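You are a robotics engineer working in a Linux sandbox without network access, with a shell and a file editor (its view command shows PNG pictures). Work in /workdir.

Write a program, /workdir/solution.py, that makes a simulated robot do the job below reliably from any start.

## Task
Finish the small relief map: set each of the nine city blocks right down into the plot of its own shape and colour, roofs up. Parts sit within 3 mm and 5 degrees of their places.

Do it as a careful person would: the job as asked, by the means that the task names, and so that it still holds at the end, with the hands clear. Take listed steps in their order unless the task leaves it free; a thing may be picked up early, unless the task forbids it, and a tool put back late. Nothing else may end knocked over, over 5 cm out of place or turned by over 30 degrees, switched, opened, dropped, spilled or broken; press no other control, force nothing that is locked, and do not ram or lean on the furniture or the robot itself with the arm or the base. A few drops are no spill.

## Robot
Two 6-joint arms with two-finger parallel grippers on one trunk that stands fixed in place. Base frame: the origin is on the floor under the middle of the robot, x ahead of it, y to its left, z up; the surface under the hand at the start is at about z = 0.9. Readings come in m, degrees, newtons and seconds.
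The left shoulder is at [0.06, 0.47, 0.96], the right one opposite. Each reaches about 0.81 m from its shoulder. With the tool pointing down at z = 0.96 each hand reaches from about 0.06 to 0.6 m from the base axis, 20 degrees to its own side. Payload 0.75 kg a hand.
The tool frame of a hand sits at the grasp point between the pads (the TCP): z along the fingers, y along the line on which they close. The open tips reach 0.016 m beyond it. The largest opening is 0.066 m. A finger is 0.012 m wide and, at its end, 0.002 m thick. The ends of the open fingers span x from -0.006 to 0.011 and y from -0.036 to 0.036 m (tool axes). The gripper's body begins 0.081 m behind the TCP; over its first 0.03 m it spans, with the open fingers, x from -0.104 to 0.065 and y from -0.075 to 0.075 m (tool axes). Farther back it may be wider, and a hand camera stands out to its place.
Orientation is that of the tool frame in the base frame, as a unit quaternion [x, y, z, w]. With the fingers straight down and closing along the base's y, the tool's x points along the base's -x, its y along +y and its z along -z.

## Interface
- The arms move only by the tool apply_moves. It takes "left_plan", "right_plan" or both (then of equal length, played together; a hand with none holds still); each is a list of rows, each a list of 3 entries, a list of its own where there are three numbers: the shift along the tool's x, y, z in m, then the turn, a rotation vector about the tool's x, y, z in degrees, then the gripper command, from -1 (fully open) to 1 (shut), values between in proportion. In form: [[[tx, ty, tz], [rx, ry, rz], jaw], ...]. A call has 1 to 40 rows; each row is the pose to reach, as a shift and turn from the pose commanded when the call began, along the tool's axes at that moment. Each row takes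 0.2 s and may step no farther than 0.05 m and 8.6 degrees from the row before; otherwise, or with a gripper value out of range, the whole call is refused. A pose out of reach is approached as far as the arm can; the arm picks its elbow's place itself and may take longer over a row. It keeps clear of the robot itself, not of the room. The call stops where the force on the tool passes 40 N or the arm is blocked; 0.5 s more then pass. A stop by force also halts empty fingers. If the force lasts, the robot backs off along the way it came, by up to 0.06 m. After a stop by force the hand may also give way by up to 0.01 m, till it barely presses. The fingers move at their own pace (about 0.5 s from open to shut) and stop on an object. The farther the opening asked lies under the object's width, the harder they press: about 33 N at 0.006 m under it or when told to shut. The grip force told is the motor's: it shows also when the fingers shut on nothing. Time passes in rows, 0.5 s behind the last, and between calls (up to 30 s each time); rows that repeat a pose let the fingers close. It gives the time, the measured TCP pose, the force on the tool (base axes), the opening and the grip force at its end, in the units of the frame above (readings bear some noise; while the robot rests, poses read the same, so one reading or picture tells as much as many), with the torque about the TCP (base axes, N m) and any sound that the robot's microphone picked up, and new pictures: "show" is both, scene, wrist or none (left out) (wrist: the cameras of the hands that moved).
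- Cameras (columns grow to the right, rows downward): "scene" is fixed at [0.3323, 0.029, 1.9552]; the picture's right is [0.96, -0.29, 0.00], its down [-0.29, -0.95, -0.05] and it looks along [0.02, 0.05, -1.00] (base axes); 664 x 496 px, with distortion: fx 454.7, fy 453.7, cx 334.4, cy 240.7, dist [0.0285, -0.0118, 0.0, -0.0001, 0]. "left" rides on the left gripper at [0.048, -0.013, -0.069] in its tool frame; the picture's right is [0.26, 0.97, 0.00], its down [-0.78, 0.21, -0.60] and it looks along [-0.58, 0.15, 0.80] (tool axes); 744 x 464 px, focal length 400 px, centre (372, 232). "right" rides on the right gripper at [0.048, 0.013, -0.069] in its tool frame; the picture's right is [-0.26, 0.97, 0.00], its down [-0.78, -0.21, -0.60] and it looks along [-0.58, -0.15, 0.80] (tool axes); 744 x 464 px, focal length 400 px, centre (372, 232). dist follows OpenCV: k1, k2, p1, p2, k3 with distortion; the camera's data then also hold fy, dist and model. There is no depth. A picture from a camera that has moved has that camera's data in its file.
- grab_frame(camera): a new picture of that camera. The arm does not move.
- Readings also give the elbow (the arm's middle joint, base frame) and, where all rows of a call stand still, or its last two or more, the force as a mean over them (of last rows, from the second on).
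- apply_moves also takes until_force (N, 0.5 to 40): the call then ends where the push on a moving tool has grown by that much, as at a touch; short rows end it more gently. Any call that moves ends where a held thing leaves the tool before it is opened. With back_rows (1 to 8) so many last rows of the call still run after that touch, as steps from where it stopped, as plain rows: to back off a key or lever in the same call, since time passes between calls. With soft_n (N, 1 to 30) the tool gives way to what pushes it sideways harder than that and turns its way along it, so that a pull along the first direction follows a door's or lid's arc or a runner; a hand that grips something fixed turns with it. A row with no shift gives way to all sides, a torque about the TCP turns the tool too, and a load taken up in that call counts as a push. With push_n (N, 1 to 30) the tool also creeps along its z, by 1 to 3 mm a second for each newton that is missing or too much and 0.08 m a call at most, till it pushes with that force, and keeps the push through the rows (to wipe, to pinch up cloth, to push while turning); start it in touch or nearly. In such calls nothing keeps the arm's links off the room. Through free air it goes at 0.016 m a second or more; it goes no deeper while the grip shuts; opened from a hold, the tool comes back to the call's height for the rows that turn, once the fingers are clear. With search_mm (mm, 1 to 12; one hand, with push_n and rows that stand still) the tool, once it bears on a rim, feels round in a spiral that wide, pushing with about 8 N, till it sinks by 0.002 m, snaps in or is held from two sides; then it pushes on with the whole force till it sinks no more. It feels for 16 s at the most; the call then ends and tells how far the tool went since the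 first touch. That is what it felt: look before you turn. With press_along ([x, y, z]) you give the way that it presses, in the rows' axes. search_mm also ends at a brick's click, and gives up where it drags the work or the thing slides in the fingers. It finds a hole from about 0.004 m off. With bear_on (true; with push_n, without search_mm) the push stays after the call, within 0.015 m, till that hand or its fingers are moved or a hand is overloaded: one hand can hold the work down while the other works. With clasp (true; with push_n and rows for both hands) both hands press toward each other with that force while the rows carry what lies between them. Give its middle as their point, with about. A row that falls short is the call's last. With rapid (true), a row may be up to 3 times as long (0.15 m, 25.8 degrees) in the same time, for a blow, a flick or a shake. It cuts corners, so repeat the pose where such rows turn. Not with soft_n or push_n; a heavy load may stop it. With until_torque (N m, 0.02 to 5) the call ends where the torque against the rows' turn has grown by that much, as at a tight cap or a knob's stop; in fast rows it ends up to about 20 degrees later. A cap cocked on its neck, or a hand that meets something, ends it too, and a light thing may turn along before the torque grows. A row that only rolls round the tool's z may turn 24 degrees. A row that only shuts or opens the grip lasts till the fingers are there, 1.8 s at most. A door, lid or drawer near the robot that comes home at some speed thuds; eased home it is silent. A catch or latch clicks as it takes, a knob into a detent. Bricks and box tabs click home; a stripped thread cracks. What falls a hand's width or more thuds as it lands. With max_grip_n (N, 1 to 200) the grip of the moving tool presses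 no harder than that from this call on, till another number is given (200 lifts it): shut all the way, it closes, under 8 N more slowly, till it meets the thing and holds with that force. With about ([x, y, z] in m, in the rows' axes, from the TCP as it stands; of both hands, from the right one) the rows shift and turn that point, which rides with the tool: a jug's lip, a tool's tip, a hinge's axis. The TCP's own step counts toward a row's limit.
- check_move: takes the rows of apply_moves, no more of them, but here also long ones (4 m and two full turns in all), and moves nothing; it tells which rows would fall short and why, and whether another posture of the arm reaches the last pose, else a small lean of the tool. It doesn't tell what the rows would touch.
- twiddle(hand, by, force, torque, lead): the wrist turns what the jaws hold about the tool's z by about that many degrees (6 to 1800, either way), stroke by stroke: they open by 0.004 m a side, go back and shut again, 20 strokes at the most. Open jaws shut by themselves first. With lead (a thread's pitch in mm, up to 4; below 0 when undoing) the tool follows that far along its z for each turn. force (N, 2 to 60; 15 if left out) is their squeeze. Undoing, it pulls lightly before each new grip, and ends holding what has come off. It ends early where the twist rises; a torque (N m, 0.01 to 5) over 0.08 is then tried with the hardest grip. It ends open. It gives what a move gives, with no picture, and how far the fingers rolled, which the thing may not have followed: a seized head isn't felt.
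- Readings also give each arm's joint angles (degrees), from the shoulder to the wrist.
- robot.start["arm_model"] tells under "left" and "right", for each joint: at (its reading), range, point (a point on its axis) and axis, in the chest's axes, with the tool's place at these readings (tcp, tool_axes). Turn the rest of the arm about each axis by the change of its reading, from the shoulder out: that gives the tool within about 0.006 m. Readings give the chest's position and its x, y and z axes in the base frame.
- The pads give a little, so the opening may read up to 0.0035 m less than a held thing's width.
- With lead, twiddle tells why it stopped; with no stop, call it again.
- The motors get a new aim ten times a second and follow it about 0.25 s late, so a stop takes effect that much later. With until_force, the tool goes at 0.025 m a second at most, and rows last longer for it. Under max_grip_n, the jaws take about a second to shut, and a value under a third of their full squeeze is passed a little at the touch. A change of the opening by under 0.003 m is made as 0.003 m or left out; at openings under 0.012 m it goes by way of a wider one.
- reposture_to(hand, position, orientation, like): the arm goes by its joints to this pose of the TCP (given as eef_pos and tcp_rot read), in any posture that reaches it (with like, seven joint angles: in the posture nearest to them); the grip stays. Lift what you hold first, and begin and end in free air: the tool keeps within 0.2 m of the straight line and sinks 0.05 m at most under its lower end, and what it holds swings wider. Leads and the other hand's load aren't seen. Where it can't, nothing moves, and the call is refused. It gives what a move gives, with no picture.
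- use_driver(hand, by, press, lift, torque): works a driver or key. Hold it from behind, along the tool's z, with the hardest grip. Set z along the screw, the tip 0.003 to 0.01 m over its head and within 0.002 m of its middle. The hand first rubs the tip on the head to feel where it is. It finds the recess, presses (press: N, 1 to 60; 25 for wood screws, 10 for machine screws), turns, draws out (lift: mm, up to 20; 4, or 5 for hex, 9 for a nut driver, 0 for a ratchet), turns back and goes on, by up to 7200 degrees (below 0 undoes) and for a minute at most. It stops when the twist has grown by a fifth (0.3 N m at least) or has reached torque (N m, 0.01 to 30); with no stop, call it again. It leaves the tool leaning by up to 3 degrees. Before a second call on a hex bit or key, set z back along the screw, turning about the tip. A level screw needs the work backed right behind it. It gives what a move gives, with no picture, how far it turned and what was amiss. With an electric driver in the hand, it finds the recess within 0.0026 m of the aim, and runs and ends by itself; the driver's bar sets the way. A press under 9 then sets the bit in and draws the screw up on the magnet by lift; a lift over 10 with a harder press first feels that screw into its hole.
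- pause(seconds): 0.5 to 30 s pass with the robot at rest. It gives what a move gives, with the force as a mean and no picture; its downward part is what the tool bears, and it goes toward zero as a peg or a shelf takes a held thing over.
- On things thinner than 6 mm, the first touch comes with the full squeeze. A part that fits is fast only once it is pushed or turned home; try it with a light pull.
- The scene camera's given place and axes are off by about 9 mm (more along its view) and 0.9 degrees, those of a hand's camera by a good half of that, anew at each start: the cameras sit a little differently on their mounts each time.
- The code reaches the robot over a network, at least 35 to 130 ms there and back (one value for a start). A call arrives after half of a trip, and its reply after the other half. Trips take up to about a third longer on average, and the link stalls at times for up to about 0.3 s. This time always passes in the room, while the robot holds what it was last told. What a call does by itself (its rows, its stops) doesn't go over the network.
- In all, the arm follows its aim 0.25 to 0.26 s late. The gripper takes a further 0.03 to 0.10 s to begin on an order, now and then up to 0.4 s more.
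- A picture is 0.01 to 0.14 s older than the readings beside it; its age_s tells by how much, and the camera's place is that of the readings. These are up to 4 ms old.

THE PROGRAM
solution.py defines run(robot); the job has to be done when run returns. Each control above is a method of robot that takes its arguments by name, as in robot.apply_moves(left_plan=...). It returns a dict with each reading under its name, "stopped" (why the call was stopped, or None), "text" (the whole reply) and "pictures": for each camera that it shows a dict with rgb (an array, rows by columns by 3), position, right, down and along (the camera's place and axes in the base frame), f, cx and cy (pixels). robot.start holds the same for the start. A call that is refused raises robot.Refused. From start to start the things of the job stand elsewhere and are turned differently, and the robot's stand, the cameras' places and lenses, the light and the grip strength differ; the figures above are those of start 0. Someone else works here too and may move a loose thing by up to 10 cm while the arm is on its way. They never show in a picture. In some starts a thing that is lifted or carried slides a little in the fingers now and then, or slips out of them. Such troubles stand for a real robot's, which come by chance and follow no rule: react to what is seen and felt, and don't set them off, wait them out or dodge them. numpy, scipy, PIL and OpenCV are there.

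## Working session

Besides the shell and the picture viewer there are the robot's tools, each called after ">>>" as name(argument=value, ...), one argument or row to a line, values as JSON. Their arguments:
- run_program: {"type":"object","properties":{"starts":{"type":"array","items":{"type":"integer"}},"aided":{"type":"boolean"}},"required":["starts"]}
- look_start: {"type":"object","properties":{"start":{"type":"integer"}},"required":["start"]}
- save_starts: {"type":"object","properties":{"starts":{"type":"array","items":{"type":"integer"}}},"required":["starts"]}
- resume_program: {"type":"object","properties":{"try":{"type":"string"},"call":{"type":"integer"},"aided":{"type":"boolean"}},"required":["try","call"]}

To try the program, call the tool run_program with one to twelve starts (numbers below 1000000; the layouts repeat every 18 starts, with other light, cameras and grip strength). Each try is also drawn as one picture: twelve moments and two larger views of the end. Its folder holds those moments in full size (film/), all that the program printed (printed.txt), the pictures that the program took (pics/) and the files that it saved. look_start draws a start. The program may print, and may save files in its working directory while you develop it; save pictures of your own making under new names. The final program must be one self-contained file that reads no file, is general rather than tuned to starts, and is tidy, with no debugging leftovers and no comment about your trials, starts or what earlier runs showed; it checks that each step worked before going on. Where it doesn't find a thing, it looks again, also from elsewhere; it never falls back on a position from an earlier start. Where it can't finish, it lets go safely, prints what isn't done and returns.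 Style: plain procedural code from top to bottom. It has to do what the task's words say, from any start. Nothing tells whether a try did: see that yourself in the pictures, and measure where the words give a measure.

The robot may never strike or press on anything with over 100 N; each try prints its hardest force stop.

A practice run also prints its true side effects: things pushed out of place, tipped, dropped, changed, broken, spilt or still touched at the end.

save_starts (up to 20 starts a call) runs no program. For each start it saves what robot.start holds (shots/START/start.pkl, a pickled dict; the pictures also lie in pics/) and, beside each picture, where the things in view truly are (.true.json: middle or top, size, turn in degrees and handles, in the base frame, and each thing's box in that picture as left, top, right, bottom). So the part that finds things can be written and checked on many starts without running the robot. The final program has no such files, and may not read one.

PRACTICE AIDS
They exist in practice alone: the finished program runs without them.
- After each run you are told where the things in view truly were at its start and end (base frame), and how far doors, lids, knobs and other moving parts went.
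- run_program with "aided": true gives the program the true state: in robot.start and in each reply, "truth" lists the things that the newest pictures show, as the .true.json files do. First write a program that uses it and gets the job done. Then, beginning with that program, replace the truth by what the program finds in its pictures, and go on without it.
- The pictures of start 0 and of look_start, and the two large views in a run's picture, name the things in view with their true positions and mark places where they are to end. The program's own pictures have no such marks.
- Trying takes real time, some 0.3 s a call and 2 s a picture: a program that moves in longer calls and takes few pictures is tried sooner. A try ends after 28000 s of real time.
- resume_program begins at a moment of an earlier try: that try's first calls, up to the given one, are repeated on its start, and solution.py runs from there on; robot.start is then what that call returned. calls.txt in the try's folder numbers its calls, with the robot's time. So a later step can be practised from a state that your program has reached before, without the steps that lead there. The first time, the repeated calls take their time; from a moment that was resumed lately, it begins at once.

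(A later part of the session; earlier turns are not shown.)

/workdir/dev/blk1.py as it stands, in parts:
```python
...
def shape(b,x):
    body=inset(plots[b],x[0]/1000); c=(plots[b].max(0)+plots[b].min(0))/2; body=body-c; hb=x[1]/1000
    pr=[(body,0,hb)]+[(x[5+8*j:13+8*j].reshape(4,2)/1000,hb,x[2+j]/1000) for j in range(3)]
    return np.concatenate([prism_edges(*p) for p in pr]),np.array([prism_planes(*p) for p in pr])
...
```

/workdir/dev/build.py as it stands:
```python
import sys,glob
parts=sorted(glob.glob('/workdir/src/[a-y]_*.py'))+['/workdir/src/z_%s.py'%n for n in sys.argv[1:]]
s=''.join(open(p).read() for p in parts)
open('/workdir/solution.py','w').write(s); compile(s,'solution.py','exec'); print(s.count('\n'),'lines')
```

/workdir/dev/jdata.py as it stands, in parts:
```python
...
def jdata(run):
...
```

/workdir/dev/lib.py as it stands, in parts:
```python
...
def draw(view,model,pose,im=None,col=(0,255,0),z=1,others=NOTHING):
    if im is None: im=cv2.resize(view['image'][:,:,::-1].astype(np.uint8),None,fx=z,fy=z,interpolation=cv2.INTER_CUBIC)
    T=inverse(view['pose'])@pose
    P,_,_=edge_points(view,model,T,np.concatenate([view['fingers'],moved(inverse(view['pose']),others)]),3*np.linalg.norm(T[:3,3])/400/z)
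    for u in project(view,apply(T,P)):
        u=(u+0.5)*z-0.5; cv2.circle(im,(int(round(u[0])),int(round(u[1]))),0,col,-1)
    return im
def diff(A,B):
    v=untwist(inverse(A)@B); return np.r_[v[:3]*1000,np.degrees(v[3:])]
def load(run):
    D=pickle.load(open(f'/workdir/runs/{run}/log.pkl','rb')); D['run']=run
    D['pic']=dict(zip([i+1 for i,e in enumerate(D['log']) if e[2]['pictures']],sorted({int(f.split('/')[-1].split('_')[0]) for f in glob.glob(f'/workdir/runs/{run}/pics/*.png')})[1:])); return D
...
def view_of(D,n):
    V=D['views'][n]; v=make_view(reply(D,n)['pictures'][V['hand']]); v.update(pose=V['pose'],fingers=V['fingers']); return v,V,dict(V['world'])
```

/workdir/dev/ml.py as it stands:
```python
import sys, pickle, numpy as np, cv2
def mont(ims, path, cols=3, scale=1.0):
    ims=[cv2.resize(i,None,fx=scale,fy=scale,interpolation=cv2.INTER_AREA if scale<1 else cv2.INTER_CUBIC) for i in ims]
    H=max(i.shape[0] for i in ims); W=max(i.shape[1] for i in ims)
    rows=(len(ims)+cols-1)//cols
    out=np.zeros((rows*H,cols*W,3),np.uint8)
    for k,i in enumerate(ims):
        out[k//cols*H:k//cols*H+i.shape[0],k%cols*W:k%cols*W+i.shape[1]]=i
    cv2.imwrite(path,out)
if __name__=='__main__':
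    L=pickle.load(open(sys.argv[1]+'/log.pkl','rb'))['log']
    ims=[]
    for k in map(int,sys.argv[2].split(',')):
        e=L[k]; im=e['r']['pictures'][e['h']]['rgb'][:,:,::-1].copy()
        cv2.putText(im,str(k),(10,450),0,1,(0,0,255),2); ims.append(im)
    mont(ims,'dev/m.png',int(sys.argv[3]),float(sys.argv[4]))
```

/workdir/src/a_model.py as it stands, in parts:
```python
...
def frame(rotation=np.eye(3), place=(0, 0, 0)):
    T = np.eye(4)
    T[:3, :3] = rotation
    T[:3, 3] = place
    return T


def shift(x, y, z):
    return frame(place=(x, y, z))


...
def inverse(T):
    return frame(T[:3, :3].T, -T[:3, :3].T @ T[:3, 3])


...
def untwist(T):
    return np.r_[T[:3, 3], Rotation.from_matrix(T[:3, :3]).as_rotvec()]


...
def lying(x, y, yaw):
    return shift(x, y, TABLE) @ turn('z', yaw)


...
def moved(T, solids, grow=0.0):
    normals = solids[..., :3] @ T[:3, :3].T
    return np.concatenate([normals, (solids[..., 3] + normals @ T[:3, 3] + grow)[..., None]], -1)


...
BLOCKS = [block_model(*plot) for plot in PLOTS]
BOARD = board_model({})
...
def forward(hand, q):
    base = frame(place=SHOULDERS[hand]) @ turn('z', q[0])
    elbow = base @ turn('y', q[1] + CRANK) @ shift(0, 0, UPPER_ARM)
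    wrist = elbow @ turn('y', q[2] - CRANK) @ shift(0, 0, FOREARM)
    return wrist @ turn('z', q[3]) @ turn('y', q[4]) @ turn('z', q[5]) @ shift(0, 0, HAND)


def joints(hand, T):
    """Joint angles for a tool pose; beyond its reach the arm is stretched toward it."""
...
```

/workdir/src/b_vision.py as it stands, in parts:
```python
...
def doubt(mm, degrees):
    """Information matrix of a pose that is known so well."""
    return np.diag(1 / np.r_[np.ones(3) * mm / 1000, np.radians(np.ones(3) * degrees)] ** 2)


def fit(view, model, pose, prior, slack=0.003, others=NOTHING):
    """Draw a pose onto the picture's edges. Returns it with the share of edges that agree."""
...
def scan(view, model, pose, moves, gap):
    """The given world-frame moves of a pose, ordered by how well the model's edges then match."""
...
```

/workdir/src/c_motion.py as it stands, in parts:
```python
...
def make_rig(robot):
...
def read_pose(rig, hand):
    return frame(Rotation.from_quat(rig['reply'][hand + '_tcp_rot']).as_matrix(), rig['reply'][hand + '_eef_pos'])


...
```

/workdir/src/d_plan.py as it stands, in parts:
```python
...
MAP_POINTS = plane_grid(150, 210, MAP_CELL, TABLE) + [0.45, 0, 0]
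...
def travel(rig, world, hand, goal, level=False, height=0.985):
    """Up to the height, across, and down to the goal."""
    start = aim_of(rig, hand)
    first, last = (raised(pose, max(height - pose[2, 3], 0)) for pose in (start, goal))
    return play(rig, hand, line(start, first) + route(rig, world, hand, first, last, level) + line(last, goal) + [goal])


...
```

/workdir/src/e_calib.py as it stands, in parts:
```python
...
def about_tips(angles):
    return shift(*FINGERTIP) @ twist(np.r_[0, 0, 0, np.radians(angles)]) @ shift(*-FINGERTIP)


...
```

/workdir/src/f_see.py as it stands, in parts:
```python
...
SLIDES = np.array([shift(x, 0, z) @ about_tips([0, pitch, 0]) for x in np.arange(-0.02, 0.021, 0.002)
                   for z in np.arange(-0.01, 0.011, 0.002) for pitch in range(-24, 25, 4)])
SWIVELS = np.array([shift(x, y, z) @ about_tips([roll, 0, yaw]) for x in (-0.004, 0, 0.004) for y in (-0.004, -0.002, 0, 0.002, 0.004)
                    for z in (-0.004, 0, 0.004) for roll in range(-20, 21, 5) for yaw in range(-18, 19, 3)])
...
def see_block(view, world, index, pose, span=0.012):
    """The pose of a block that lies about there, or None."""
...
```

View /workdir/dev/m.png

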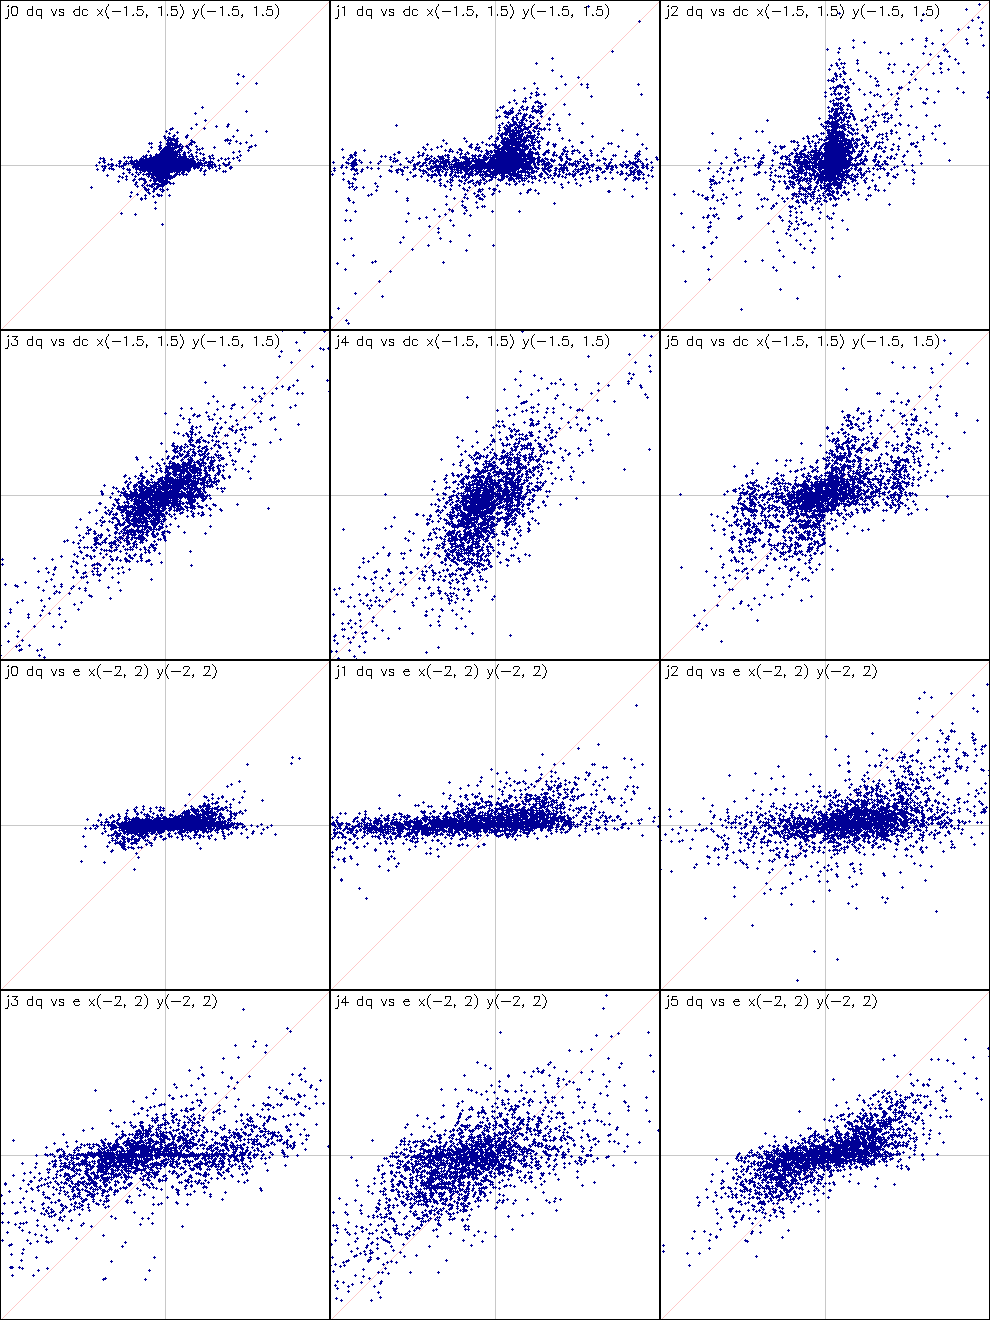

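```bash
cd /workdir && cat > src/z_exp2.py <<'EOF'


np.set_printoptions(precision=2, suppress=True, linewidth=200)
def note(*a): pass
def run(robot):
    rig = make_rig(robot); h = 'right'
    bare = np.zeros(MAP_POINTS.shape[:2], np.float32)
    world = dict(board=lying(0.48, 0, 0), scene_error=np.eye(4), loose={}, seated={}, failed=[], empty=[], known=bare, clutter=bare)
    q0 = np.array([39.41, 40, 48, 29.78, 63.23, 60.])
    travel(rig, world, h, forward(h, q0))
    out = open('notes.txt', 'w')
    st = dict(c=rig[h]['aim'] + rig[h]['ahead'])
    def step(dq, rows=1, hold=1, tag='', **kw):
        c0 = forward(h, st['c']); before = joints(h, read_pose(rig, h)); p0 = read_pose(rig, h)
        path = [forward(h, st['c'] + np.array(dq) * k / rows) for k in range(1, rows + 1)]; path += path[-1:] * hold
        st['c'] = st['c'] + dq
        steps = [untwist(inverse(c0) @ c) for c in path]
        rig['reply'] = r = robot.apply_moves(right_plan=[[s[:3].tolist(), np.degrees(s[3:]).tolist(), -1] for s in steps], **kw)
        q = joints(h, read_pose(rig, h))
        print(tag, 'dq', q - before, 'lead', st['c'] - q, 'mm', (read_pose(rig, h) - p0)[:3, 3] * 1000, r['right_joint angles'], file=out)
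    for k in range(3): step(np.zeros(6), tag='hold')
    for k in range(8): step(np.array([0, 0, 0, 0, 0.004, 0]), tag='tiny')
    for k in range(6): step(np.array([0, 0, 0, 0, 0.04, 0]), tag='small')
    for s in (1, -1):
        for k in range(8): step(np.array([0, 0, 0, 0, 0.3 * s, 0]), tag='pitch')
    for s in (1, -1):
        for k in range(8): step(np.array([0, 0, 0, 0, 0.3 * s, 0]), rows=8, tag='slow')
    for s in (1, -1):
        for k in range(12): step(np.array([0, 0.2 * s, 0, 0, 0, 0]), tag='shoulder')
    for k in range(5):
        step(np.array([2, -3, 2, 2, 2, 2.]), rows=2, tag='away'); step(-np.array([2, -3, 2, 2, 2, 2.]), rows=2, tag='back')
    out.close()
EOF
python dev/build.py exp2
```

```text
1356 lines
```

>>> run_program(
  starts=[5],
)

```text
start 5: the program ran to its end; ended at 114 s after 84 calls; force stops 0; side effects: none; picture: runs/011_start5/film.png
truly, at the start (base frame, m): small map board middle [0.438, -0.046, 0.909], turned -95.0 degrees; orange city block middle [0.591, -0.262, 0.912], turned 124.0 degrees; grey city block middle [0.448, 0.135, 0.913], turned 21.0 degrees; pink city block middle [0.323, -0.219, 0.912], turned -154.0 degrees; pink city block middle [0.356, 0.234, 0.912], turned 101.0 degrees; orange city block middle [0.329, -0.342, 0.912], turned 5.0 degrees; grey city block middle [0.466, 0.255, 0.913], turned 116.0 degrees; grey city block middle [0.424, -0.312, 0.912], turned 69.0 degrees; pink city block middle [0.333, 0.141, 0.913], turned 167.0 degrees; orange city block middle [0.431, -0.209, 0.912], turned 14.0 degrees; test sheet middle [0.66, 0.16, 0.9], its own corners [[0.56, 0.312, 0.9], [0.55, 0.015, 0.9], [0.76, 0.008, 0.9], [0.77, 0.305, 0.902]], 100% lying open; yellow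 paint dish middle [0.631, -0.362, 0.918], turned 70.0 degrees
truly, at the end (base frame, m): small map board middle [0.438, -0.046, 0.909], turned -95.0 degrees; orange city block middle [0.591, -0.262, 0.912], turned 124.0 degrees; grey city block middle [0.448, 0.135, 0.913], turned 21.0 degrees; pink city block middle [0.323, -0.219, 0.912], turned -154.0 degrees; pink city block middle [0.356, 0.234, 0.912], turned 101.0 degrees; orange city block middle [0.329, -0.342, 0.912], turned 5.0 degrees; grey city block middle [0.466, 0.255, 0.913], turned 116.0 degrees; grey city block middle [0.424, -0.312, 0.912], turned 69.0 degrees; pink city block middle [0.333, 0.141, 0.913], turned 167.0 degrees; water glass middle [0.674, -0.095, 0.98], turned -90.0 degrees; test sheet middle [0.66, 0.16, 0.9], its own corners [[0.56, 0.312, 0.9], [0.55, 0.015, 0.9], [0.76, 0.008, 0.9], [0.77, 0.305, 0.902]], 100% lying open; brush pot middle [0.757, 0.018, 0.963], turned -90.0 degrees; bottle cap middle [0.756, -0.103, 1.026], turned -120.0 degrees; medium bottle middle [0.756, -0.103, 0.968], turned -120.0 degrees; bottle cap middle [0.762, -0.171, 0.988], turned -70.0 degrees; paint bottle middle [0.762, -0.171, 0.947], turned -70.0 degrees
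```

```bash
cd /workdir && cp dev/sol_v2.py solution.py; cut -c1-175 runs/011_start5/notes.txt | sed 's/  */ /g'
```

```text
hold dq [ 0.01 0.07 -0.14 -0.02 0.06 0.05] lead [ 0.17 -1.21 1.54 1.26 -1.19 -0.51] mm [0.1 0.2 0.1] [39.4, 41.7, 0.0, 46.1, 28.7, 64.3, 60.7]
hold dq [ 0.02 -0.13 0.27 0.01 -0.28 -0.09] lead [ 0.15 -1.07 1.27 1.25 -0.91 -0.42] mm [0. 0.1 0.1] [39.5, 41.8, 0.0, 46.0, 28.7, 64.3, 60.7]
hold dq [ 0. 0.05 -0.08 -0.01 0.03 0.02] lead [ 0.15 -1.12 1.36 1.26 -0.95 -0.44] mm [0.1 0.1 0. ] [39.5, 41.8, 0.0, 46.0, 28.7, 64.3, 60.7]
tiny dq [ 0.01 0.02 -0.04 -0.01 0.01 0.02] lead [ 0.14 -1.14 1.39 1.27 -0.95 -0.46] mm [0. 0.1 0. ] [39.5, 41.8, 0.0, 46.0, 28.7, 64.3, 60.7]
tiny dq [ 0. 0. -0.02 -0. 0.02 0.01] lead [ 0.14 -1.14 1.42 1.27 -0.97 -0.47] mm [0. 0. 0.1] [39.5, 41.8, 0.0, 46.0, 28.7, 64.3, 60.7]
tiny dq [ 0.01 0.02 0. 0. -0.02 -0. ] lead [ 0.13 -1.16 1.41 1.27 -0.94 -0.47] mm [ 0. 0.1 -0.2] [39.5, 41.8, 0.0, 45.9, 28.7, 64.3, 60.7]
tiny dq [ 0.01 0.02 -0.04 -0.01 0.01 0.02] lead [ 0.12 -1.18 1.45 1.28 -0.95 -0.48] mm [0. 0.1 0. ] [39.5, 41.8, 0.0, 45.9, 28.7, 64.3, 60.7]
tiny dq [ 0.01 0.02 -0.04 -0.01 0.01 0.02] lead [ 0.12 -1.2 1.49 1.28 -0.95 -0.5 ] mm [0. 0.1 0. ] [39.5, 41.8, 0.0, 45.9, 28.7, 64.3, 60.7]
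tiny dq [0. 0. 0. 0. 0. 0.] lead [ 0.12 -1.2 1.49 1.28 -0.95 -0.5 ] mm [0. 0. 0.] [39.5, 41.9, 0.0, 45.9, 28.7, 64.3, 60.7]
tiny dq [-0.02 -0.07 0.18 0.14 -0.2 -0.11] lead [ 0.14 -1.13 1.3 1.14 -0.74 -0.39] mm [0.1 0.1 0. ] [39.5, 41.9, 0.0, 45.9, 28.7, 64.3, 60.7]
tiny dq [ 0.01 0.02 -0.04 -0.01 0.01 0.02] lead [ 0.13 -1.15 1.34 1.15 -0.75 -0.41] mm [0. 0.1 0. ] [39.5, 41.9, 0.0, 45.8, 28.7, 64.3, 60.7]
small dq [-0.02 0.11 -0.14 0.05 -0.07 0.07] lead [ 0.15 -1.26 1.48 1.1 -0.64 -0.48] mm [ 0.6 0.3 -0.1] [39.5, 41.9, 0.0, 46.0, 28.8, 64.0, 60.7]
small dq [ 0.01 0.02 -0.02 -0. -0.01 0.01] lead [ 0.14 -1.28 1.49 1.1 -0.6 -0.49] mm [ 0. 0.1 -0.1] [39.5, 41.9, 0.0, 46.0, 28.8, 64.0, 60.7]
small dq [ 0.01 0.03 0.08 -0.06 0.12 0.03] lead [ 0.13 -1.32 1.41 1.16 -0.68 -0.52] mm [-0.5 -0.3 -1.2] [39.5, 41.9, 0.0, 46.2, 28.8, 64.0, 60.7]
small dq [ 0.01 -0.03 0.07 0.01 -0.04 -0.02] lead [ 0.12 -1.29 1.35 1.15 -0.6 -0.51] mm [-0.1 0. -0.1] [39.5, 41.9, 0.0, 46.3, 28.8, 63.9, 60.7]
small dq [-0.01 0.02 0.42 0.13 -0.2 0.03] lead [ 0.13 -1.31 0.92 1.02 -0.36 -0.54] mm [-0.4 -0.2 -2.6] [39.5, 41.8, 0.0, 46.7, 28.9, 63.7, 60.7]
small dq [ 0.01 -0.03 0.07 0.01 -0.04 -0.02] lead [ 0.13 -1.28 0.86 1.01 -0.28 -0.53] mm [-0.1 0. -0.1] [39.5, 41.8, 0.0, 46.7, 28.9, 63.7, 60.7]
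pitch dq [ 0.02 0.06 -0.48 -0.07 0.92 0.09] lead [ 0.11 -1.34 1.34 1.08 -0.91 -0.62] mm [-1.7 -0.5 1.2] [39.5, 41.9, 0.0, 46.3, 28.9, 64.7, 60.7]
pitch dq [-0. 0.01 -0.02 0. 0.16 0.04] lead [ 0.11 -1.35 1.36 1.08 -0.77 -0.66] mm [-0.4 -0.2 -0.2] [39.5, 41.9, 0.0, 46.3, 28.9, 64.8, 60.7]
pitch dq [-0. -0.13 0.23 0.08 0.29 -0.23] lead [ 0.11 -1.22 1.13 1. -0.77 -0.44] mm [-1.5 -0.7 -0.4] [39.5, 41.9, 0.0, 46.3, 29.0, 65.2, 60.6]
pitch dq [ 0.03 -0.02 0.04 -0. 0.12 0.06] lead [ 0.08 -1.2 1.09 1. -0.59 -0.5 ] mm [-0.7 0. -0.2] [39.5, 41.9, 0.0, 46.3, 29.0, 65.4, 60.6]
pitch dq [-0.03 0.02 0.31 0.03 -0.11 -0.06] lead [ 0.11 -1.21 0.78 0.97 -0.17 -0.44] mm [-0.1 -0.5 -2.1] [39.5, 41.8, 0.0, 46.7, 29.0, 65.2, 60.6]
pitch dq [-0. 0.05 -0.07 0.02 0.54 0. ] lead [ 0.11 -1.26 0.85 0.95 -0.41 -0.44] mm [-1.4 -0.6 -0.7] [39.5, 41.9, 0.0, 46.6, 29.0, 65.7, 60.6]
pitch dq [ 0.03 0.05 -0.28 -0. 0.73 0.02] lead [ 0.08 -1.31 1.13 0.95 -0.84 -0.46] mm [-1.7 -0.4 0.4] [39.5, 41.9, 0.0, 46.4, 29.0, 66.4, 60.6]
pitch dq [ 0.01 -0.1 0.33 0.03 -0.41 -0.01] lead [ 0.07 -1.21 0.81 0.92 -0.13 -0.45] mm [ 0.3 0.2 -0.5] [39.5, 41.8, 0.0, 46.7, 29.0, 66.1, 60.6]
pitch dq [-0.02 0.07 -0.23 0.07 0.43 -0.03] lead [ 0.08 -1.28 1.04 0.85 -0.86 -0.42] mm [-0.7 -0.2 0.3] [39.5, 41.9, 0.0, 46.5, 29.0, 66.5, 60.6]
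pitch dq [-0.01 0.02 -0.27 -0.02 0.09 -0.04] lead [ 0.09 -1.3 1.31 0.87 -1.24 -0.38] mm [0.4 0.2 1.4] [39.5, 41.9, 0.0, 46.2, 29.0, 66.6, 60.6]
pitch dq [ 0.03 -0.03 0.08 0.01 -0.73 0.23] lead [ 0.06 -1.27 1.22 0.86 -0.82 -0.62] mm [1.6 1.2 0.8] [39.5, 41.9, 0.0, 46.2, 29.1, 65.9, 60.8]
pitch dq [ 0.01 -0.1 0.24 -0.17 -0.63 -0.01] lead [ 0.05 -1.17 0.98 1.03 -0.48 -0.6 ] mm [1.5 0.2 0.1] [39.5, 41.9, 0.0, 46.3, 28.9, 65.4, 60.7]
pitch dq [-0.05 0.02 0.55 0.2 -0.58 -0.27] lead [ 0.1 -1.19 0.43 0.83 -0.2 -0.33] mm [ 0.6 0. -2.9] [39.5, 41.8, 0.0, 46.9, 29.0, 64.7, 60.6]
pitch dq [ 0.02 0.05 -0.84 -0.01 0.67 0.05] lead [ 0.07 -1.24 1.26 0.84 -1.17 -0.38] mm [-0.4 0.6 4.2] [39.5, 41.9, 0.0, 46.0, 29.0, 65.4, 60.7]
pitch dq [ 0.02 0.01 -0.05 -0.07 -0.36 0.21] lead [ 0.05 -1.25 1.32 0.91 -1.11 -0.59] mm [1.1 0.6 0.6] [39.5, 41.9, 0.0, 46.1, 29.0, 65.0, 60.7]
pitch dq [-0.04 0.07 -0.1 -0.06 -0.37 -0.09] lead [ 0.09 -1.33 1.42 0.98 -1.04 -0.5 ] mm [1.7 0.3 0.3] [39.5, 41.9, 0.0, 46.1, 28.9, 64.5, 60.7]
slow dq [ 0. -0.05 0.53 -0.04 -0.39 0.02] lead [ 0.09 -1.28 0.88 1.01 -0.35 -0.52] mm [ 0.1 -0.4 -2.6] [39.6, 41.9, 0.0, 46.7, 28.9, 64.1, 60.7]
slow dq [ 0. -0.07 0.33 0.07 0.62 -0.09] lead [ 0.09 -1.21 0.56 0.94 -0.68 -0.44] mm [-2.6 -1.3 -2.2] [39.6, 41.9, 0.0, 46.8, 28.9, 64.8, 60.7]
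slow dq [ 0.02 0.1 -0.51 -0.1 0.35 0.23] lead [ 0.07 -1.31 1.06 1.04 -0.72 -0.67] mm [0.1 0.3 1.7] [39.6, 41.9, 0.0, 46.5, 28.9, 65.0, 60.7]
slow dq [ 0.03 0.06 -0.12 -0.07 0.68 -0.05] lead [ 0.04 -1.36 1.18 1.11 -1.1 -0.62] mm [-1.8 -0.7 -0.9] [39.6, 41.9, 0.0, 46.5, 28.9, 65.6, 60.7]
slow dq [-0.04 -0.03 0.1 0.22 -0.23 -0.14] lead [ 0.08 -1.34 1.08 0.89 -0.57 -0.48] mm [0.4 0.3 0.3] [39.6, 41.9, 0.0, 46.6, 29.0, 65.4, 60.6]
slow dq [ 0.01 -0.13 0.29 0.04 0.01 -0.04] lead [ 0.08 -1.21 0.79 0.85 -0.28 -0.44] mm [-0.8 -0.4 -0.5] [39.6, 41.8, 0.0, 46.6, 29.0, 65.6, 60.7]
slow dq [ 0.02 0.11 -0.12 -0.08 0.92 0.12] lead [ 0.05 -1.32 0.91 0.93 -0.9 -0.56] mm [-2.4 -1.1 -1.8] [39.6, 41.9, 0.0, 46.6, 29.0, 66.5, 60.7]
slow dq [-0. 0.01 -0.04 -0.01 -0.13 -0.03] lead [ 0.06 -1.33 0.95 0.94 -0.47 -0.53] mm [0.5 0.2 0.3] [39.6, 41.8, 0.0, 46.7, 29.0, 66.2, 60.7]
slow dq [ 0.01 0.04 -0.08 -0.01 0.19 0.07] lead [ 0.05 -1.37 1.03 0.95 -0.96 -0.6 ] mm [-0.4 -0.1 -0.1] [39.6, 41.9, 0.0, 46.7, 29.0, 66.4, 60.7]
slow dq [-0.01 -0.12 -0.27 0.14 0.08 -0.16] lead [ 0.06 -1.25 1.3 0.81 -1.34 -0.44] mm [0.1 0.5 3.2] [39.6, 41.9, 0.0, 46.0, 29.0, 66.8, 60.7]
slow dq [ 0.02 0.07 0.23 0.03 -0.78 -0.13] lead [ 0.04 -1.32 1.07 0.78 -0.86 -0.31] mm [ 1.6 1. -1.2] [39.6, 41.9, 0.0, 46.5, 29.2, 65.9, 60.5]
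slow dq [-0.03 -0.16 0.96 0.03 -1.01 -0.13] lead [ 0.08 -1.15 0.1 0.75 -0.15 -0.18] mm [ 1.1 -0.4 -3.3] [39.6, 41.9, 0.0, 47.1, 29.0, 65.0, 60.5]
slow dq [ 0.01 0.16 -1.17 -0.06 0.72 0.11] lead [ 0.07 -1.31 1.27 0.81 -1.17 -0.29] mm [0.4 0.9 5.1] [39.6, 41.9, 0.0, 46.2, 29.1, 65.6, 60.5]
slow dq [ 0.02 -0.03 0.01 -0.07 -0.37 0.2 ] lead [ 0.05 -1.28 1.26 0.87 -1.1 -0.49] mm [1. 0.5 0.7] [39.6, 41.9, 0.0, 46.2, 29.0, 65.2, 60.7]
slow dq [-0.01 0.12 -0.28 -0.09 -0.23 0.25] lead [ 0.06 -1.4 1.54 0.96 -1.16 -0.75] mm [1.5 0.6 0.8] [39.6, 41.9, 0.0, 46.1, 29.0, 64.9, 60.9]
slow dq [ 0.02 -0.12 0.49 -0.09 -0.82 -0.24] lead [ 0.04 -1.28 1.05 1.05 -0.64 -0.5 ] mm [ 1.3 0.3 -1. ] [39.6, 41.9, 0.0, 46.4, 29.0, 64.1, 60.7]
shoulder dq [-0.05 0.01 0.06 0.21 0.12 -0.08] lead [ 0.09 -1.08 1. 0.83 -0.76 -0.42] mm [-0.4 -0.2 -0.3] [39.6, 41.9, 0.0, 46.3, 28.9, 64.4, 60.7]
shoulder dq [-0. 0.12 -0.25 -0.03 0.12 0.07] lead [ 0.09 -1. 1.25 0.86 -0.88 -0.49] mm [0.3 0.2 0.2] [39.6, 42.0, 0.0, 46.3, 28.9, 64.3, 60.7]
shoulder dq [ 0. 0.01 0.19 0.03 -0.53 -0.05] lead [ 0.09 -0.81 1.06 0.84 -0.35 -0.43] mm [ 1.1 0.5 -0.6] [39.6, 41.9, 0.0, 46.6, 29.0, 63.7, 60.6]
shoulder dq [ 0.01 -0.07 0.19 0.03 -0.1 -0.06] lead [ 0.09 -0.54 0.87 0.81 -0.24 -0.38] mm [-0.2 -0.1 -0.3] [39.6, 42.0, 0.0, 46.6, 29.0, 63.8, 60.6]
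shoulder dq [ 0.01 0.85 -0.72 -0.31 0.89 0.47] lead [ 0.07 -1.19 1.59 1.12 -1.14 -0.85] mm [-0.3 -0.3 -6.3] [39.6, 42.7, 0.0, 45.9, 28.7, 64.6, 61.1]
shoulder dq [ 0.04 -0.04 0.07 -0.1 -0.27 -0.02] lead [ 0.04 -0.95 1.51 1.23 -0.87 -0.83] mm [0.5 0.3 0.2] [39.6, 42.7, 0.0, 46.0, 28.7, 64.4, 61.1]
shoulder dq [-0.05 0.05 -0.05 0.09 -0.26 0.01] lead [ 0.08 -0.8 1.57 1.14 -0.61 -0.84] mm [1.1 0.3 0.3] [39.6, 42.8, 0.0, 46.0, 28.7, 64.0, 61.0]
shoulder dq [ 0.04 0.07 0.48 0.05 -0.22 -0.31] lead [ 0.05 -0.67 1.09 1.09 -0.39 -0.53] mm [-0.7 -0.1 -3.7] [39.6, 42.9, 0.0, 46.4, 28.8, 63.9, 60.7]
shoulder dq [ 0.01 0.33 -0.01 -0.08 0.23 -0.13] lead [ 0.04 -0.8 1.1 1.17 -0.62 -0.4 ] mm [-0.5 -0.3 -4. ] [39.6, 43.2, 0.0, 46.4, 28.8, 64.1, 60.6]
shoulder dq [-0.03 0.07 0.24 0.1 -0.38 0. ] lead [ 0.07 -0.66 0.86 1.07 -0.25 -0.4 ] mm [ 0.7 0.1 -1.7] [39.6, 43.2, 0.0, 46.8, 28.8, 63.6, 60.6]
shoulder dq [0.04 0.32 0.17 0.14 0.19 0.17] lead [ 0.03 -0.79 0.69 0.92 -0.44 -0.57] mm [-1.4 0.1 -4.8] [39.6, 43.6, 0.0, 46.7, 29.0, 64.0, 60.7]
shoulder dq [ 0.01 0.01 0.02 -0.12 -0.29 0.07] lead [ 0.02 -0.6 0.66 1.05 -0.15 -0.64] mm [ 0.9 0.2 -0.1] [39.6, 43.6, 0.0, 46.8, 28.9, 63.7, 60.8]
shoulder dq [-0. 0.1 -0.23 -0.01 0.48 0.01] lead [ 0.02 -0.9 0.9 1.06 -0.62 -0.65] mm [-0.8 -0.3 -0.2] [39.6, 43.6, 0.0, 46.7, 28.9, 64.0, 60.8]
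shoulder dq [ 0. -0.1 -0.07 0.07 0.04 0.06] lead [ 0.02 -1.01 0.97 0.99 -0.66 -0.72] mm [-0.1 0.2 1.6] [39.6, 43.7, 0.0, 46.4, 28.9, 64.2, 60.9]
shoulder dq [ 0. 0.05 -0.08 -0.01 0.03 0.02] lead [ 0.02 -1.25 1.05 1. -0.7 -0.74] mm [0.1 0.1 0. ] [39.6, 43.7, 0.0, 46.4, 28.9, 64.2, 60.9]
shoulder dq [-0.04 0.05 -0.08 0.11 0.32 -0.12] lead [ 0.06 -1.5 1.13 0.89 -1.02 -0.62] mm [-0.6 -0.4 -0.3] [39.6, 43.7, 0.0, 46.4, 28.9, 64.5, 60.9]
shoulder dq [ 0.03 -0.11 0.16 -0.21 -0.38 0.08] lead [ 0.04 -1.6 0.98 1.1 -0.64 -0.7 ] mm [0.9 0. 0.3] [39.6, 43.7, 0.0, 46.4, 28.8, 64.2, 60.8]
shoulder dq [-0.01 0.01 -0.04 0.04 0.2 -0.07] lead [ 0.05 -1.81 1.01 1.06 -0.84 -0.62] mm [-0.5 -0.2 -0.1] [39.6, 43.7, 0.0, 46.4, 28.8, 64.4, 60.9]
shoulder dq [-0. 0.06 -0.09 -0. 0.18 0.05] lead [ 0.05 -2.07 1.11 1.07 -1.02 -0.68] mm [-0.3 -0.1 -0.3] [39.6, 43.7, 0.0, 46.3, 28.9, 64.6, 60.9]
shoulder dq [-0. 0.12 -0.46 -0.16 0.27 0.04] lead [ 0.05 -2.4 1.56 1.22 -1.29 -0.72] mm [0.5 0.1 1.1] [39.6, 43.7, 0.0, 46.2, 28.8, 64.6, 60.9]
shoulder dq [ 0.03 -0.11 -0.03 0.15 0.07 0.08] lead [ 0.01 -2.49 1.59 1.07 -1.36 -0.8 ] mm [-0.7 0.5 1.5] [39.6, 43.6, 0.0, 46.0, 28.9, 64.8, 60.9]
shoulder dq [-0.01 -0.25 0.24 0.04 -0.61 -0.27] lead [ 0.02 -2.44 1.35 1.03 -0.75 -0.53] mm [1.2 0.4 2. ] [39.6, 43.5, 0.0, 46.1, 28.9, 64.3, 60.7]
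shoulder dq [ 0. -0.08 -0.25 -0.05 0.16 0.02] lead [ 0.02 -2.56 1.6 1.08 -0.91 -0.55] mm [0.1 0.1 2.3] [39.6, 43.3, 0.0, 46.1, 28.9, 64.3, 60.7]
shoulder dq [-0.06 0.03 -0.07 0.12 0.5 -0.09] lead [ 0.08 -2.79 1.67 0.96 -1.41 -0.46] mm [-1. -0.8 -0.3] [39.6, 43.3, 0.0, 46.0, 28.9, 64.7, 60.7]
away dq [ 1.88 -3.52 2.23 1.89 1.29 1.41] lead [ 0.2 -2.27 1.44 1.07 -0.69 0.13] mm [-28.9 10.6 24.9] [41.4, 39.8, 0.0, 48.0, 30.8, 66.2, 62.1]
back dq [-1.87 1. -0.76 -1.55 -1.83 -1.76] lead [ 0.07 -0.27 0.2 0.63 -0.86 -0.12] mm [ 25.7 -12.4 -5.7] [39.6, 40.9, 0.0, 47.3, 29.3, 64.4, 60.4]
away dq [ 1.85 -1.48 1.83 1.91 1.17 1.58] lead [ 0.22 -1.79 0.37 0.72 -0.03 0.31] mm [-26.6 11.9 5.2] [41.4, 39.4, 0.0, 49.0, 31.1, 65.6, 62.0]
back dq [-1.77 2.17 -2.79 -2.21 -0.69 -0.76] lead [-0. -0.96 1.16 0.93 -1.34 -0.93] mm [ 27.4 -10.8 -7.5] [39.6, 41.5, 0.0, 46.5, 29.0, 64.7, 61.0]
away dq [ 2.07 -1.61 1.67 1.59 1.34 1.61] lead [-0.07 -2.36 1.49 1.34 -0.69 -0.54] mm [-28.1 12.8 7. ] [41.7, 40.0, 0.0, 47.9, 30.6, 66.3, 62.7]
back dq [-2.04 1.67 -1.62 -1.55 -1.58 -1.8 ] lead [-0.03 -1.02 1.11 0.89 -1.1 -0.74] mm [ 28.4 -12.2 -7.6] [39.6, 41.6, 0.0, 46.4, 29.1, 64.6, 60.9]
away dq [ 1.9 -1.62 1.53 1.68 1.76 1.7 ] lead [ 0.07 -2.4 1.58 1.21 -0.87 -0.44] mm [-27.8 11.4 7.7] [41.6, 40.0, 0.0, 47.8, 30.6, 66.4, 62.7]
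back dq [-1.87 1.68 -1.64 -1.59 -1.63 -1.77] lead [-0.06 -1.08 1.22 0.79 -1.24 -0.67] mm [ 27.3 -11. -7.6] [39.7, 41.6, 0.0, 46.4, 29.1, 64.6, 60.9]
away dq [ 1.69 -1.68 1.66 1.61 1.37 1.61] lead [ 0.25 -2.4 1.56 1.18 -0.61 -0.29] mm [-25.1 10.1 7.8] [41.4, 40.1, 0.0, 47.8, 30.7, 66.2, 62.5]
back dq [-1.68 1.04 -0.72 -1.46 -1.9 -1.48] lead [-0.06 -0.44 0.28 0.64 -0.71 -0.81] mm [ 24.1 -10.8 -6.2] [39.7, 41.2, 0.0, 47.0, 29.3, 64.4, 61.0]
```

```bash
cd /workdir && cat > dev/t3.py <<'EOF'
exec(open('/workdir/dev/lib.py').read())
import re
L=[l for l in open('/workdir/runs/011_start5/notes.txt')]
steps=[np.zeros(6)]*3+[np.array([0,0,0,0,.004,0])]*8+[np.array([0,0,0,0,.04,0])]*6+([np.array([0,0,0,0,.3,0])]*8+[np.array([0,0,0,0,-.3,0])]*8)*2+[np.array([0,.2,0,0,0,0])]*12+[np.array([0,-.2,0,0,0,0])]*12
Q=np.array([np.array(eval('['+l.rsplit('[',1)[1]))[[0,1,3,4,5,6]] for l in L])[:len(steps)]
lead0=np.array([float(x) for x in L[0].split('lead [')[1].split(']')[0].split()])
C=Q[0]+lead0+np.cumsum(steps,0); T=np.array([forward('right',c) for c in C])
def score(P):
    c=np.array([joints('right',frame(t[:3,:3],p)) for t,p in zip(T,P)]); return (c-Q)
print('none',score(T[:,:3,3])[10:].std(0))
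# linearised
Jp=[np.array([(joints('right',shift(*(1e-5*e))@t)-c)/1e-5 for e in np.eye(3)]).T for t,c in zip(T,C)]; Jp=np.array(Jp)
for s in (0.0005,0.001,0.0015,0.002):
    best=[]
    for ph in np.mgrid[0:1:.1,0:1:.1,0:1:.1].reshape(3,-1).T:
        P=T[:,:3,3]/s+ph; d=(np.round(P)-P)*s
        e=(C+np.einsum('nij,nj->ni',Jp,d)-Q)[10:].std(0); best.append((e[4],tuple(ph),e))
    best.sort(key=first_of); print(s,best[0],best[len(best)//2][0])
EOF
python dev/t3.py
```

```text
none [0.05 0.43 0.28 0.1  0.34 0.13]
0.0005 (np.float64(0.3271099744524436), (np.float64(0.30000000000000004), np.float64(0.5), np.float64(0.1)), array([0.05, 0.43, 0.27, 0.1 , 0.33, 0.12])) 0.3418020192069567
0.001 (np.float64(0.32282455348972094), (np.float64(0.9), np.float64(0.5), np.float64(0.30000000000000004)), array([0.06, 0.42, 0.28, 0.1 , 0.32, 0.15])) 0.3466735041018881
0.0015 (np.float64(0.3259546343113067), (np.float64(0.4), np.float64(0.30000000000000004), np.float64(0.7000000000000001)), array([0.06, 0.43, 0.34, 0.11, 0.33, 0.15])) 0.36080516308779537
0.002 (np.float64(0.32237259486004816), (np.float64(0.4), np.float64(0.4), np.float64(0.7000000000000001)), array([0.08, 0.42, 0.33, 0.11, 0.32, 0.16])) 0.36884260863683266
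```

```bash
cd /workdir
cat > dev/held_data.py <<'EOF'
# collects (run, n, index, held) for all looks with a block in the hand
exec(open('/workdir/dev/lib.py').read())
import re,multiprocessing
cv2.setNumThreads(1)
def one(run):
    D=load(run); out=[]; cur=None; held=None
    for l in open(f'/workdir/runs/{run}/notes.txt'):
        m=re.match(r'\[(\d+)\] +(=== block (\d)|held ([\d.]+))',l)
        if not m: continue
        n=int(m.group(1))
        if n>700: break
        if m.group(3): cur=int(m.group(3)); held=None; continue
        if out and out[-1]['n']==n: continue
        v,V,w=view_of(D,n); tool=V['tool']; block=BLOCKS[cur]; streets=moved(w['board'],BOARD['solids'],-0.0007)
        if held is None:
            k=max(k for k in D['views'] if k<n); pose=D['views'][k]['world']['loose'].get(cur)
            v0,V0,w0=view_of(D,k); pose=see_block(v0,w0,cur,pose)
            r=D['log'][n-4][2]; h=V['hand']; T=frame(Rotation.from_quat(r[h+'_tcp_rot']).as_matrix(),r[h+'_eef_pos']); held=inverse(forward(h,joints(h,T)+V['offsets']))@pose
        fits=[]; pose=tool@held
        for moves in (SLIDES,SWIVELS):
            starts=[pose,*scan(v,block,pose,tool@moves@inverse(tool),5)[:5]]+[tool@about_tips([0,a,0])@inverse(tool)@pose for a in (-7,-3.5,3.5,7)]*(moves is SLIDES)
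            fits+=[fit(v,block,s,doubt(3,5),0.003,streets) for s in starts]; pose=max(fits,key=lambda e:e[1])[0]
            if max(s for _,s in fits)>0.86: break
        out.append(dict(run=run,n=n,index=cur,before=held,held=inverse(tool)@pose,fits=[(s,diff(pose,p)) for p,s in fits])); held=inverse(tool)@pose
    return out
if __name__=='__main__':
    runs=sorted(f.split('/')[-2] for f in glob.glob('/workdir/runs/0[01][09]_*/log.pkl'))
    with multiprocessing.Pool(2) as p: R=sum(p.map(one,runs,1),[])
    pickle.dump(R,open('/workdir/dev/held.pkl','wb')); print(len(R))
EOF
time OMP_NUM_THREADS=1 OPENBLAS_NUM_THREADS=1 python dev/held_data.py
```

```text
1144
real	3m36.444s
user	6m57.551s
sys	0m2.894s
```

```bash
cd /workdir && python - <<'EOF'
exec(open('/workdir/dev/lib.py').read())
R=pickle.load(open('/workdir/dev/held.pkl','rb'))
best=np.array([max(s for s,_ in r['fits']) for r in R]); idx=np.array([r['index'] for r in R])
wrong=np.array([max([s for s,d in r['fits'] if np.abs(d[:3]).max()>0.8 or np.abs(d[3:]).max()>1.5]+[0]) for r in R])
for i in range(9): print(i,(idx==i).sum(),'best',np.percentile(best[idx==i],[0,2,10,50]),'wrong',np.percentile(wrong[idx==i],[50,90,98,100]),'margin',np.percentile((best-wrong)[idx==i],[0,2,10]))
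first=np.array([r['fits'][0][0] for r in R]); fw=np.array([np.abs(r['fits'][0][1][:3]).max()>0.8 or np.abs(r['fits'][0][1][3:]).max()>1.5 for r in R])
print('first wrong',fw.sum(),np.sort(first[fw]))
ims=[]
for k in np.argsort(best)[:60:10].tolist()+np.argsort(best-wrong)[:2].tolist():
    r=R[k]; print(r['run'],r['n'],r['index'],best[k],wrong[k],[(round(s,2),d.round(1).tolist()) for s,d in r['fits'] if s==wrong[k]][:1])
    D=load(r['run']); v,V,w=view_of(D,r['n']); im=draw(v,BLOCKS[r['index']],V['tool']@r['held'],z=1,col=(0,0,255)); ims.append(cv2.resize(im[:400,200:600],None,fx=1,fy=1))
mont(ims,'/workdir/dev/m.png',4,1.0)
EOF
```

```text
0 203 best [0.73 0.75 0.77 0.88] wrong [0.51 0.74 0.81 0.84] margin [0.01 0.03 0.07]
1 122 best [0.71 0.79 0.81 0.87] wrong [0.   0.67 0.79 0.82] margin [0.02 0.05 0.19]
2 113 best [0.76 0.79 0.82 0.87] wrong [0.52 0.74 0.77 0.8 ] margin [0.01 0.06 0.12]
3 97 best [0.76 0.8  0.82 0.9 ] wrong [0.   0.67 0.82 0.84] margin [0.08 0.09 0.21]
4 103 best [0.85 0.86 0.87 0.9 ] wrong [0.   0.48 0.68 0.74] margin [0.12 0.2  0.4 ]
5 143 best [0.74 0.82 0.86 0.9 ] wrong [0.   0.77 0.85 0.88] margin [0.   0.02 0.1 ]
6 139 best [0.78 0.79 0.83 0.89] wrong [0.48 0.67 0.84 0.88] margin [0.02 0.04 0.18]
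7 130 best [0.77 0.8  0.83 0.87] wrong [0.51 0.74 0.82 0.84] margin [0.01 0.03 0.09]
8 94 best [0.82 0.85 0.87 0.93] wrong [0.   0.63 0.65 0.69] margin [0.22 0.25 0.29]
first wrong 29 [0.31 0.33 0.33 0.36 0.5  0.53 0.54 0.56 0.58 0.58 0.58 0.59 0.6  0.62 0.66 0.66 0.67 0.67 0.68 0.68 0.69 0.69 0.7  0.71 0.73 0.76 0.77 0.79 0.87]
010_start13 310 1 0.7063998904039102 0.0 []
010_start13 158 0 0.7598588747092138 0.7333853839297167 [(0.73, [-0.6, 0.6, -0.8, 1.4, 0.3, 0.2])]
010_start12 110 0 0.7668240882055868 0.6028608707036234 [(0.6, [0.9, 1.0, 1.5, 3.0, 0.2, -0.4])]
009_start1 74 0 0.7780605427862706 0.5428160663061932 [(0.54, [1.6, -2.4, 3.2, -5.2, -2.0, -1.4])]
010_start12 525 6 0.7884218993811347 0.0 []
010_start0 444 2 0.7977129420795444 0.0 []
010_start10 297 5 0.8418289915418231 0.8373078889073026 [(0.84, [-0.1, -0.6, -0.2, -1.6, 0.5, -0.2])]
009_start2 68 2 0.8096709863796261 0.8017328464263179 [(0.8, [-0.9, 0.4, 1.2, 0.8, 0.6, 0.4])]
```

View /workdir/dev/m.png

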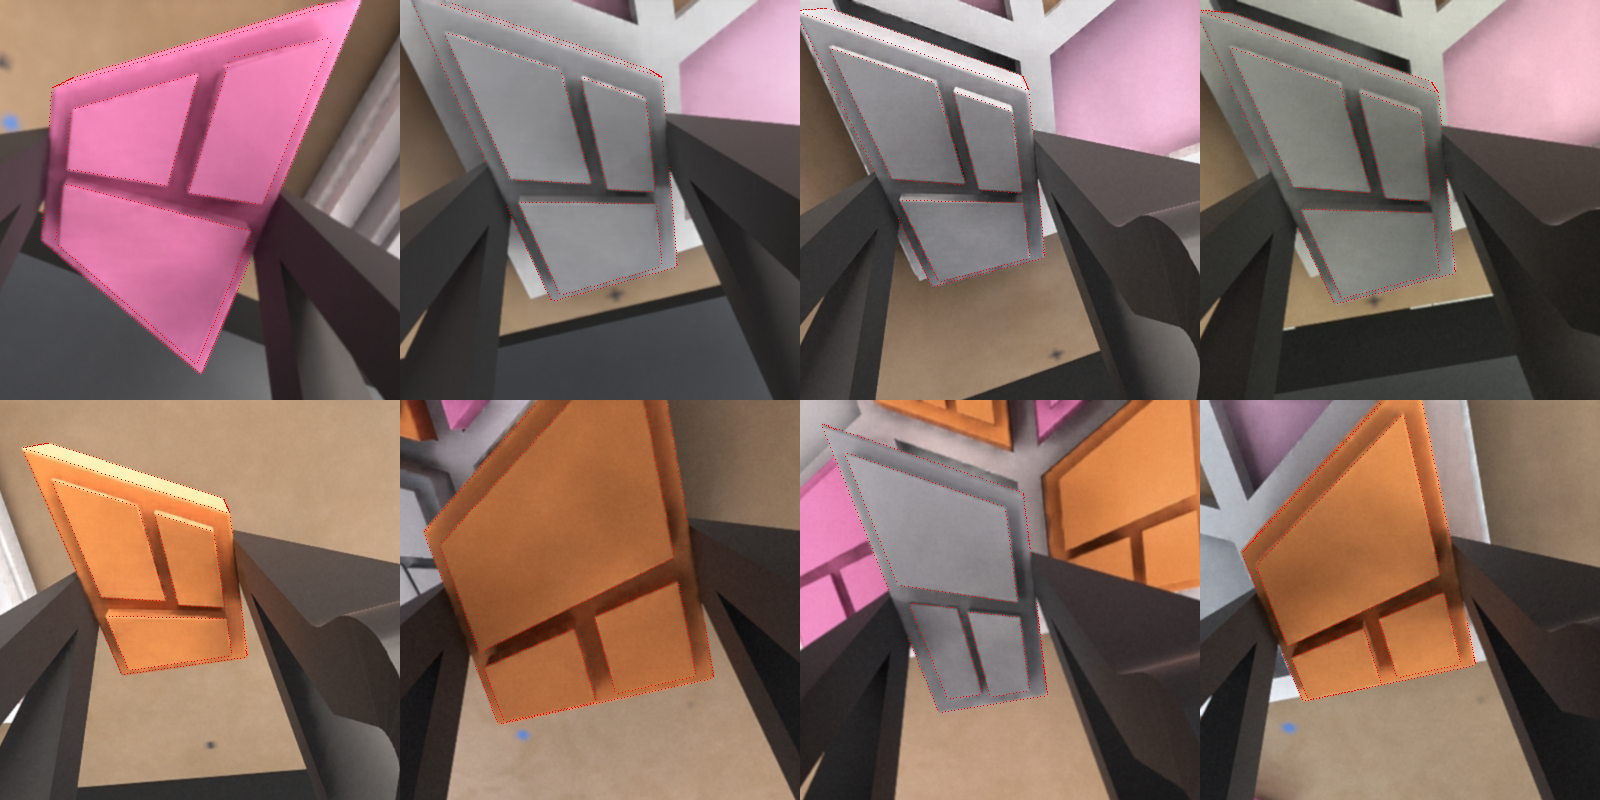

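```bash
cd /workdir && python - <<'EOF'
exec(open('/workdir/dev/lib.py').read())
import re
A=pickle.load(open('/workdir/dev/jdata.pkl','rb'))
for run,n in (('010_start6',272),('010_start9',268),('010_start11',404),('010_start15',175)):
    D=load(run); name,kw,r=D['log'][n-1]; h='left' if 'left_plan' in kw else 'right'
    print(run,n,h,[l for l in r['text'].split('\n') if 'reach' in l])
    b=[b for b in A[run][h] if b['n']==n][0]
    rows=[int(x) for x in re.findall(r'row (\d+)',r['text'])]
    print(len(b['path']),'min',b['path'].min(0),'max',b['path'].max(0)); print('  start',b['c0'],'\n  goal',b['path'][-1],'\n  got ',b['q'])
    print('  maxstep',np.abs(np.diff(b['path'],axis=0)).max(0))
v=[];hv=[]
for f in glob.glob('/workdir/runs/0[01][09]_*/notes.txt'):
    for l in open(f):
        m=re.match(r'\[\d+\] +block \d ([\d.]+)',l)
        if m: v.append(float(m.group(1)))
        m=re.match(r'\[\d+\] +hunt \d ([\d.]+)',l)
        if m: hv.append(float(m.group(1)))
print(len(v),np.sort(v)[:30]); print(np.sort(hv))
EOF
```

```text
010_start6 272 right ['right hand out of reach, approached as far as the arm can: row 39 (row 39: the arm is stretched; short by 0.006 m and 4.0 degrees)']
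40 min [ 27.2   30.47  11.88 -10.95  55.49 -23.91] max [ 42.85  57.5   63.12  10.52 113.25 151.05]
  start [ 42.85  30.47  63.12  10.52  55.49 151.05] 
  goal [ 27.2   57.5   11.88 -10.95 113.25 -23.91] 
  got  [ 28.05  56.27  16.36  -9.95 109.74 -14.9 ]
  maxstep [0.4  1.55 3.   0.66 2.25 4.91]
010_start9 268 right ['right hand out of reach, approached as far as the arm can: row 20 (row 20: joint 5 at its end (1 is at the shoulder); short by 0.009 m and 1.0 degrees)']
22 min [-10.14 -37.83  38.95  -3.59 114.38 -14.86] max [ 24.07  46.8  105.57  16.1  126.54  32.53]
  start [-10.14 -37.83 105.57  -3.59 114.38 -14.86] 
  goal [ 24.07  45.55  42.18  15.46 124.41  31.17] 
  got  [ 23.3   45.01  41.3   15.25 125.84  31.34]
  maxstep [2.22 5.4  4.26 1.19 2.14 2.97]
010_start11 404 left ['left hand out of reach, approached as far as the arm can: row 3 (row 3: the arm is stretched; short by 0.006 m and 7.0 degrees)']
34 min [-55.85  55.02  11.64 -12.35 105.19 -64.98] max [-34.72  57.63  13.96   8.2  120.81 138.62]
  start [-34.72  54.47  17.13 -12.22 113.22 -64.65] 
  goal [-55.85  55.02  11.64   4.38 105.19 138.62] 
  got  [-35.55  54.53  18.2  -11.46 113.64 -57.74]
  maxstep [1.19 1.26 2.33 1.25 2.02 6.75]
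010_start15 175 right ['right hand out of reach, approached as far as the arm can: row 12 (row 12: the arm is stretched; short by 0.005 m and 4.0 degrees)']
18 min [  51.59   42.03   11.52  -28.91   76.1  -127.25] max [ 66.29  59.04  43.92 -20.92 129.92 -47.24]
  start [  66.29   41.49   45.19  -23.5    75.02 -126.79] 
  goal [ 51.59  58.64  11.52 -20.92 129.92 -47.24] 
  got  [ 59.08  56.87  15.78 -28.18 118.52 -73.1 ]
  maxstep [1.76 3.79 7.62 2.2  5.9  6.91]
526 [0.09 0.15 0.2  0.2  0.8  0.81 0.82 0.83 0.83 0.84 0.84 0.85 0.85 0.86 0.87 0.88 0.88 0.88 0.88 0.88 0.88 0.88 0.88 0.88 0.89 0.89 0.89 0.89 0.89 0.89]
[0.   0.25 0.26 0.28 0.34 0.35 0.38 0.39 0.4  0.4  0.41 0.43 0.45 0.47 0.52 0.63 0.69 0.96 0.96 0.97 0.98 0.98 0.98 0.98 0.99]
```

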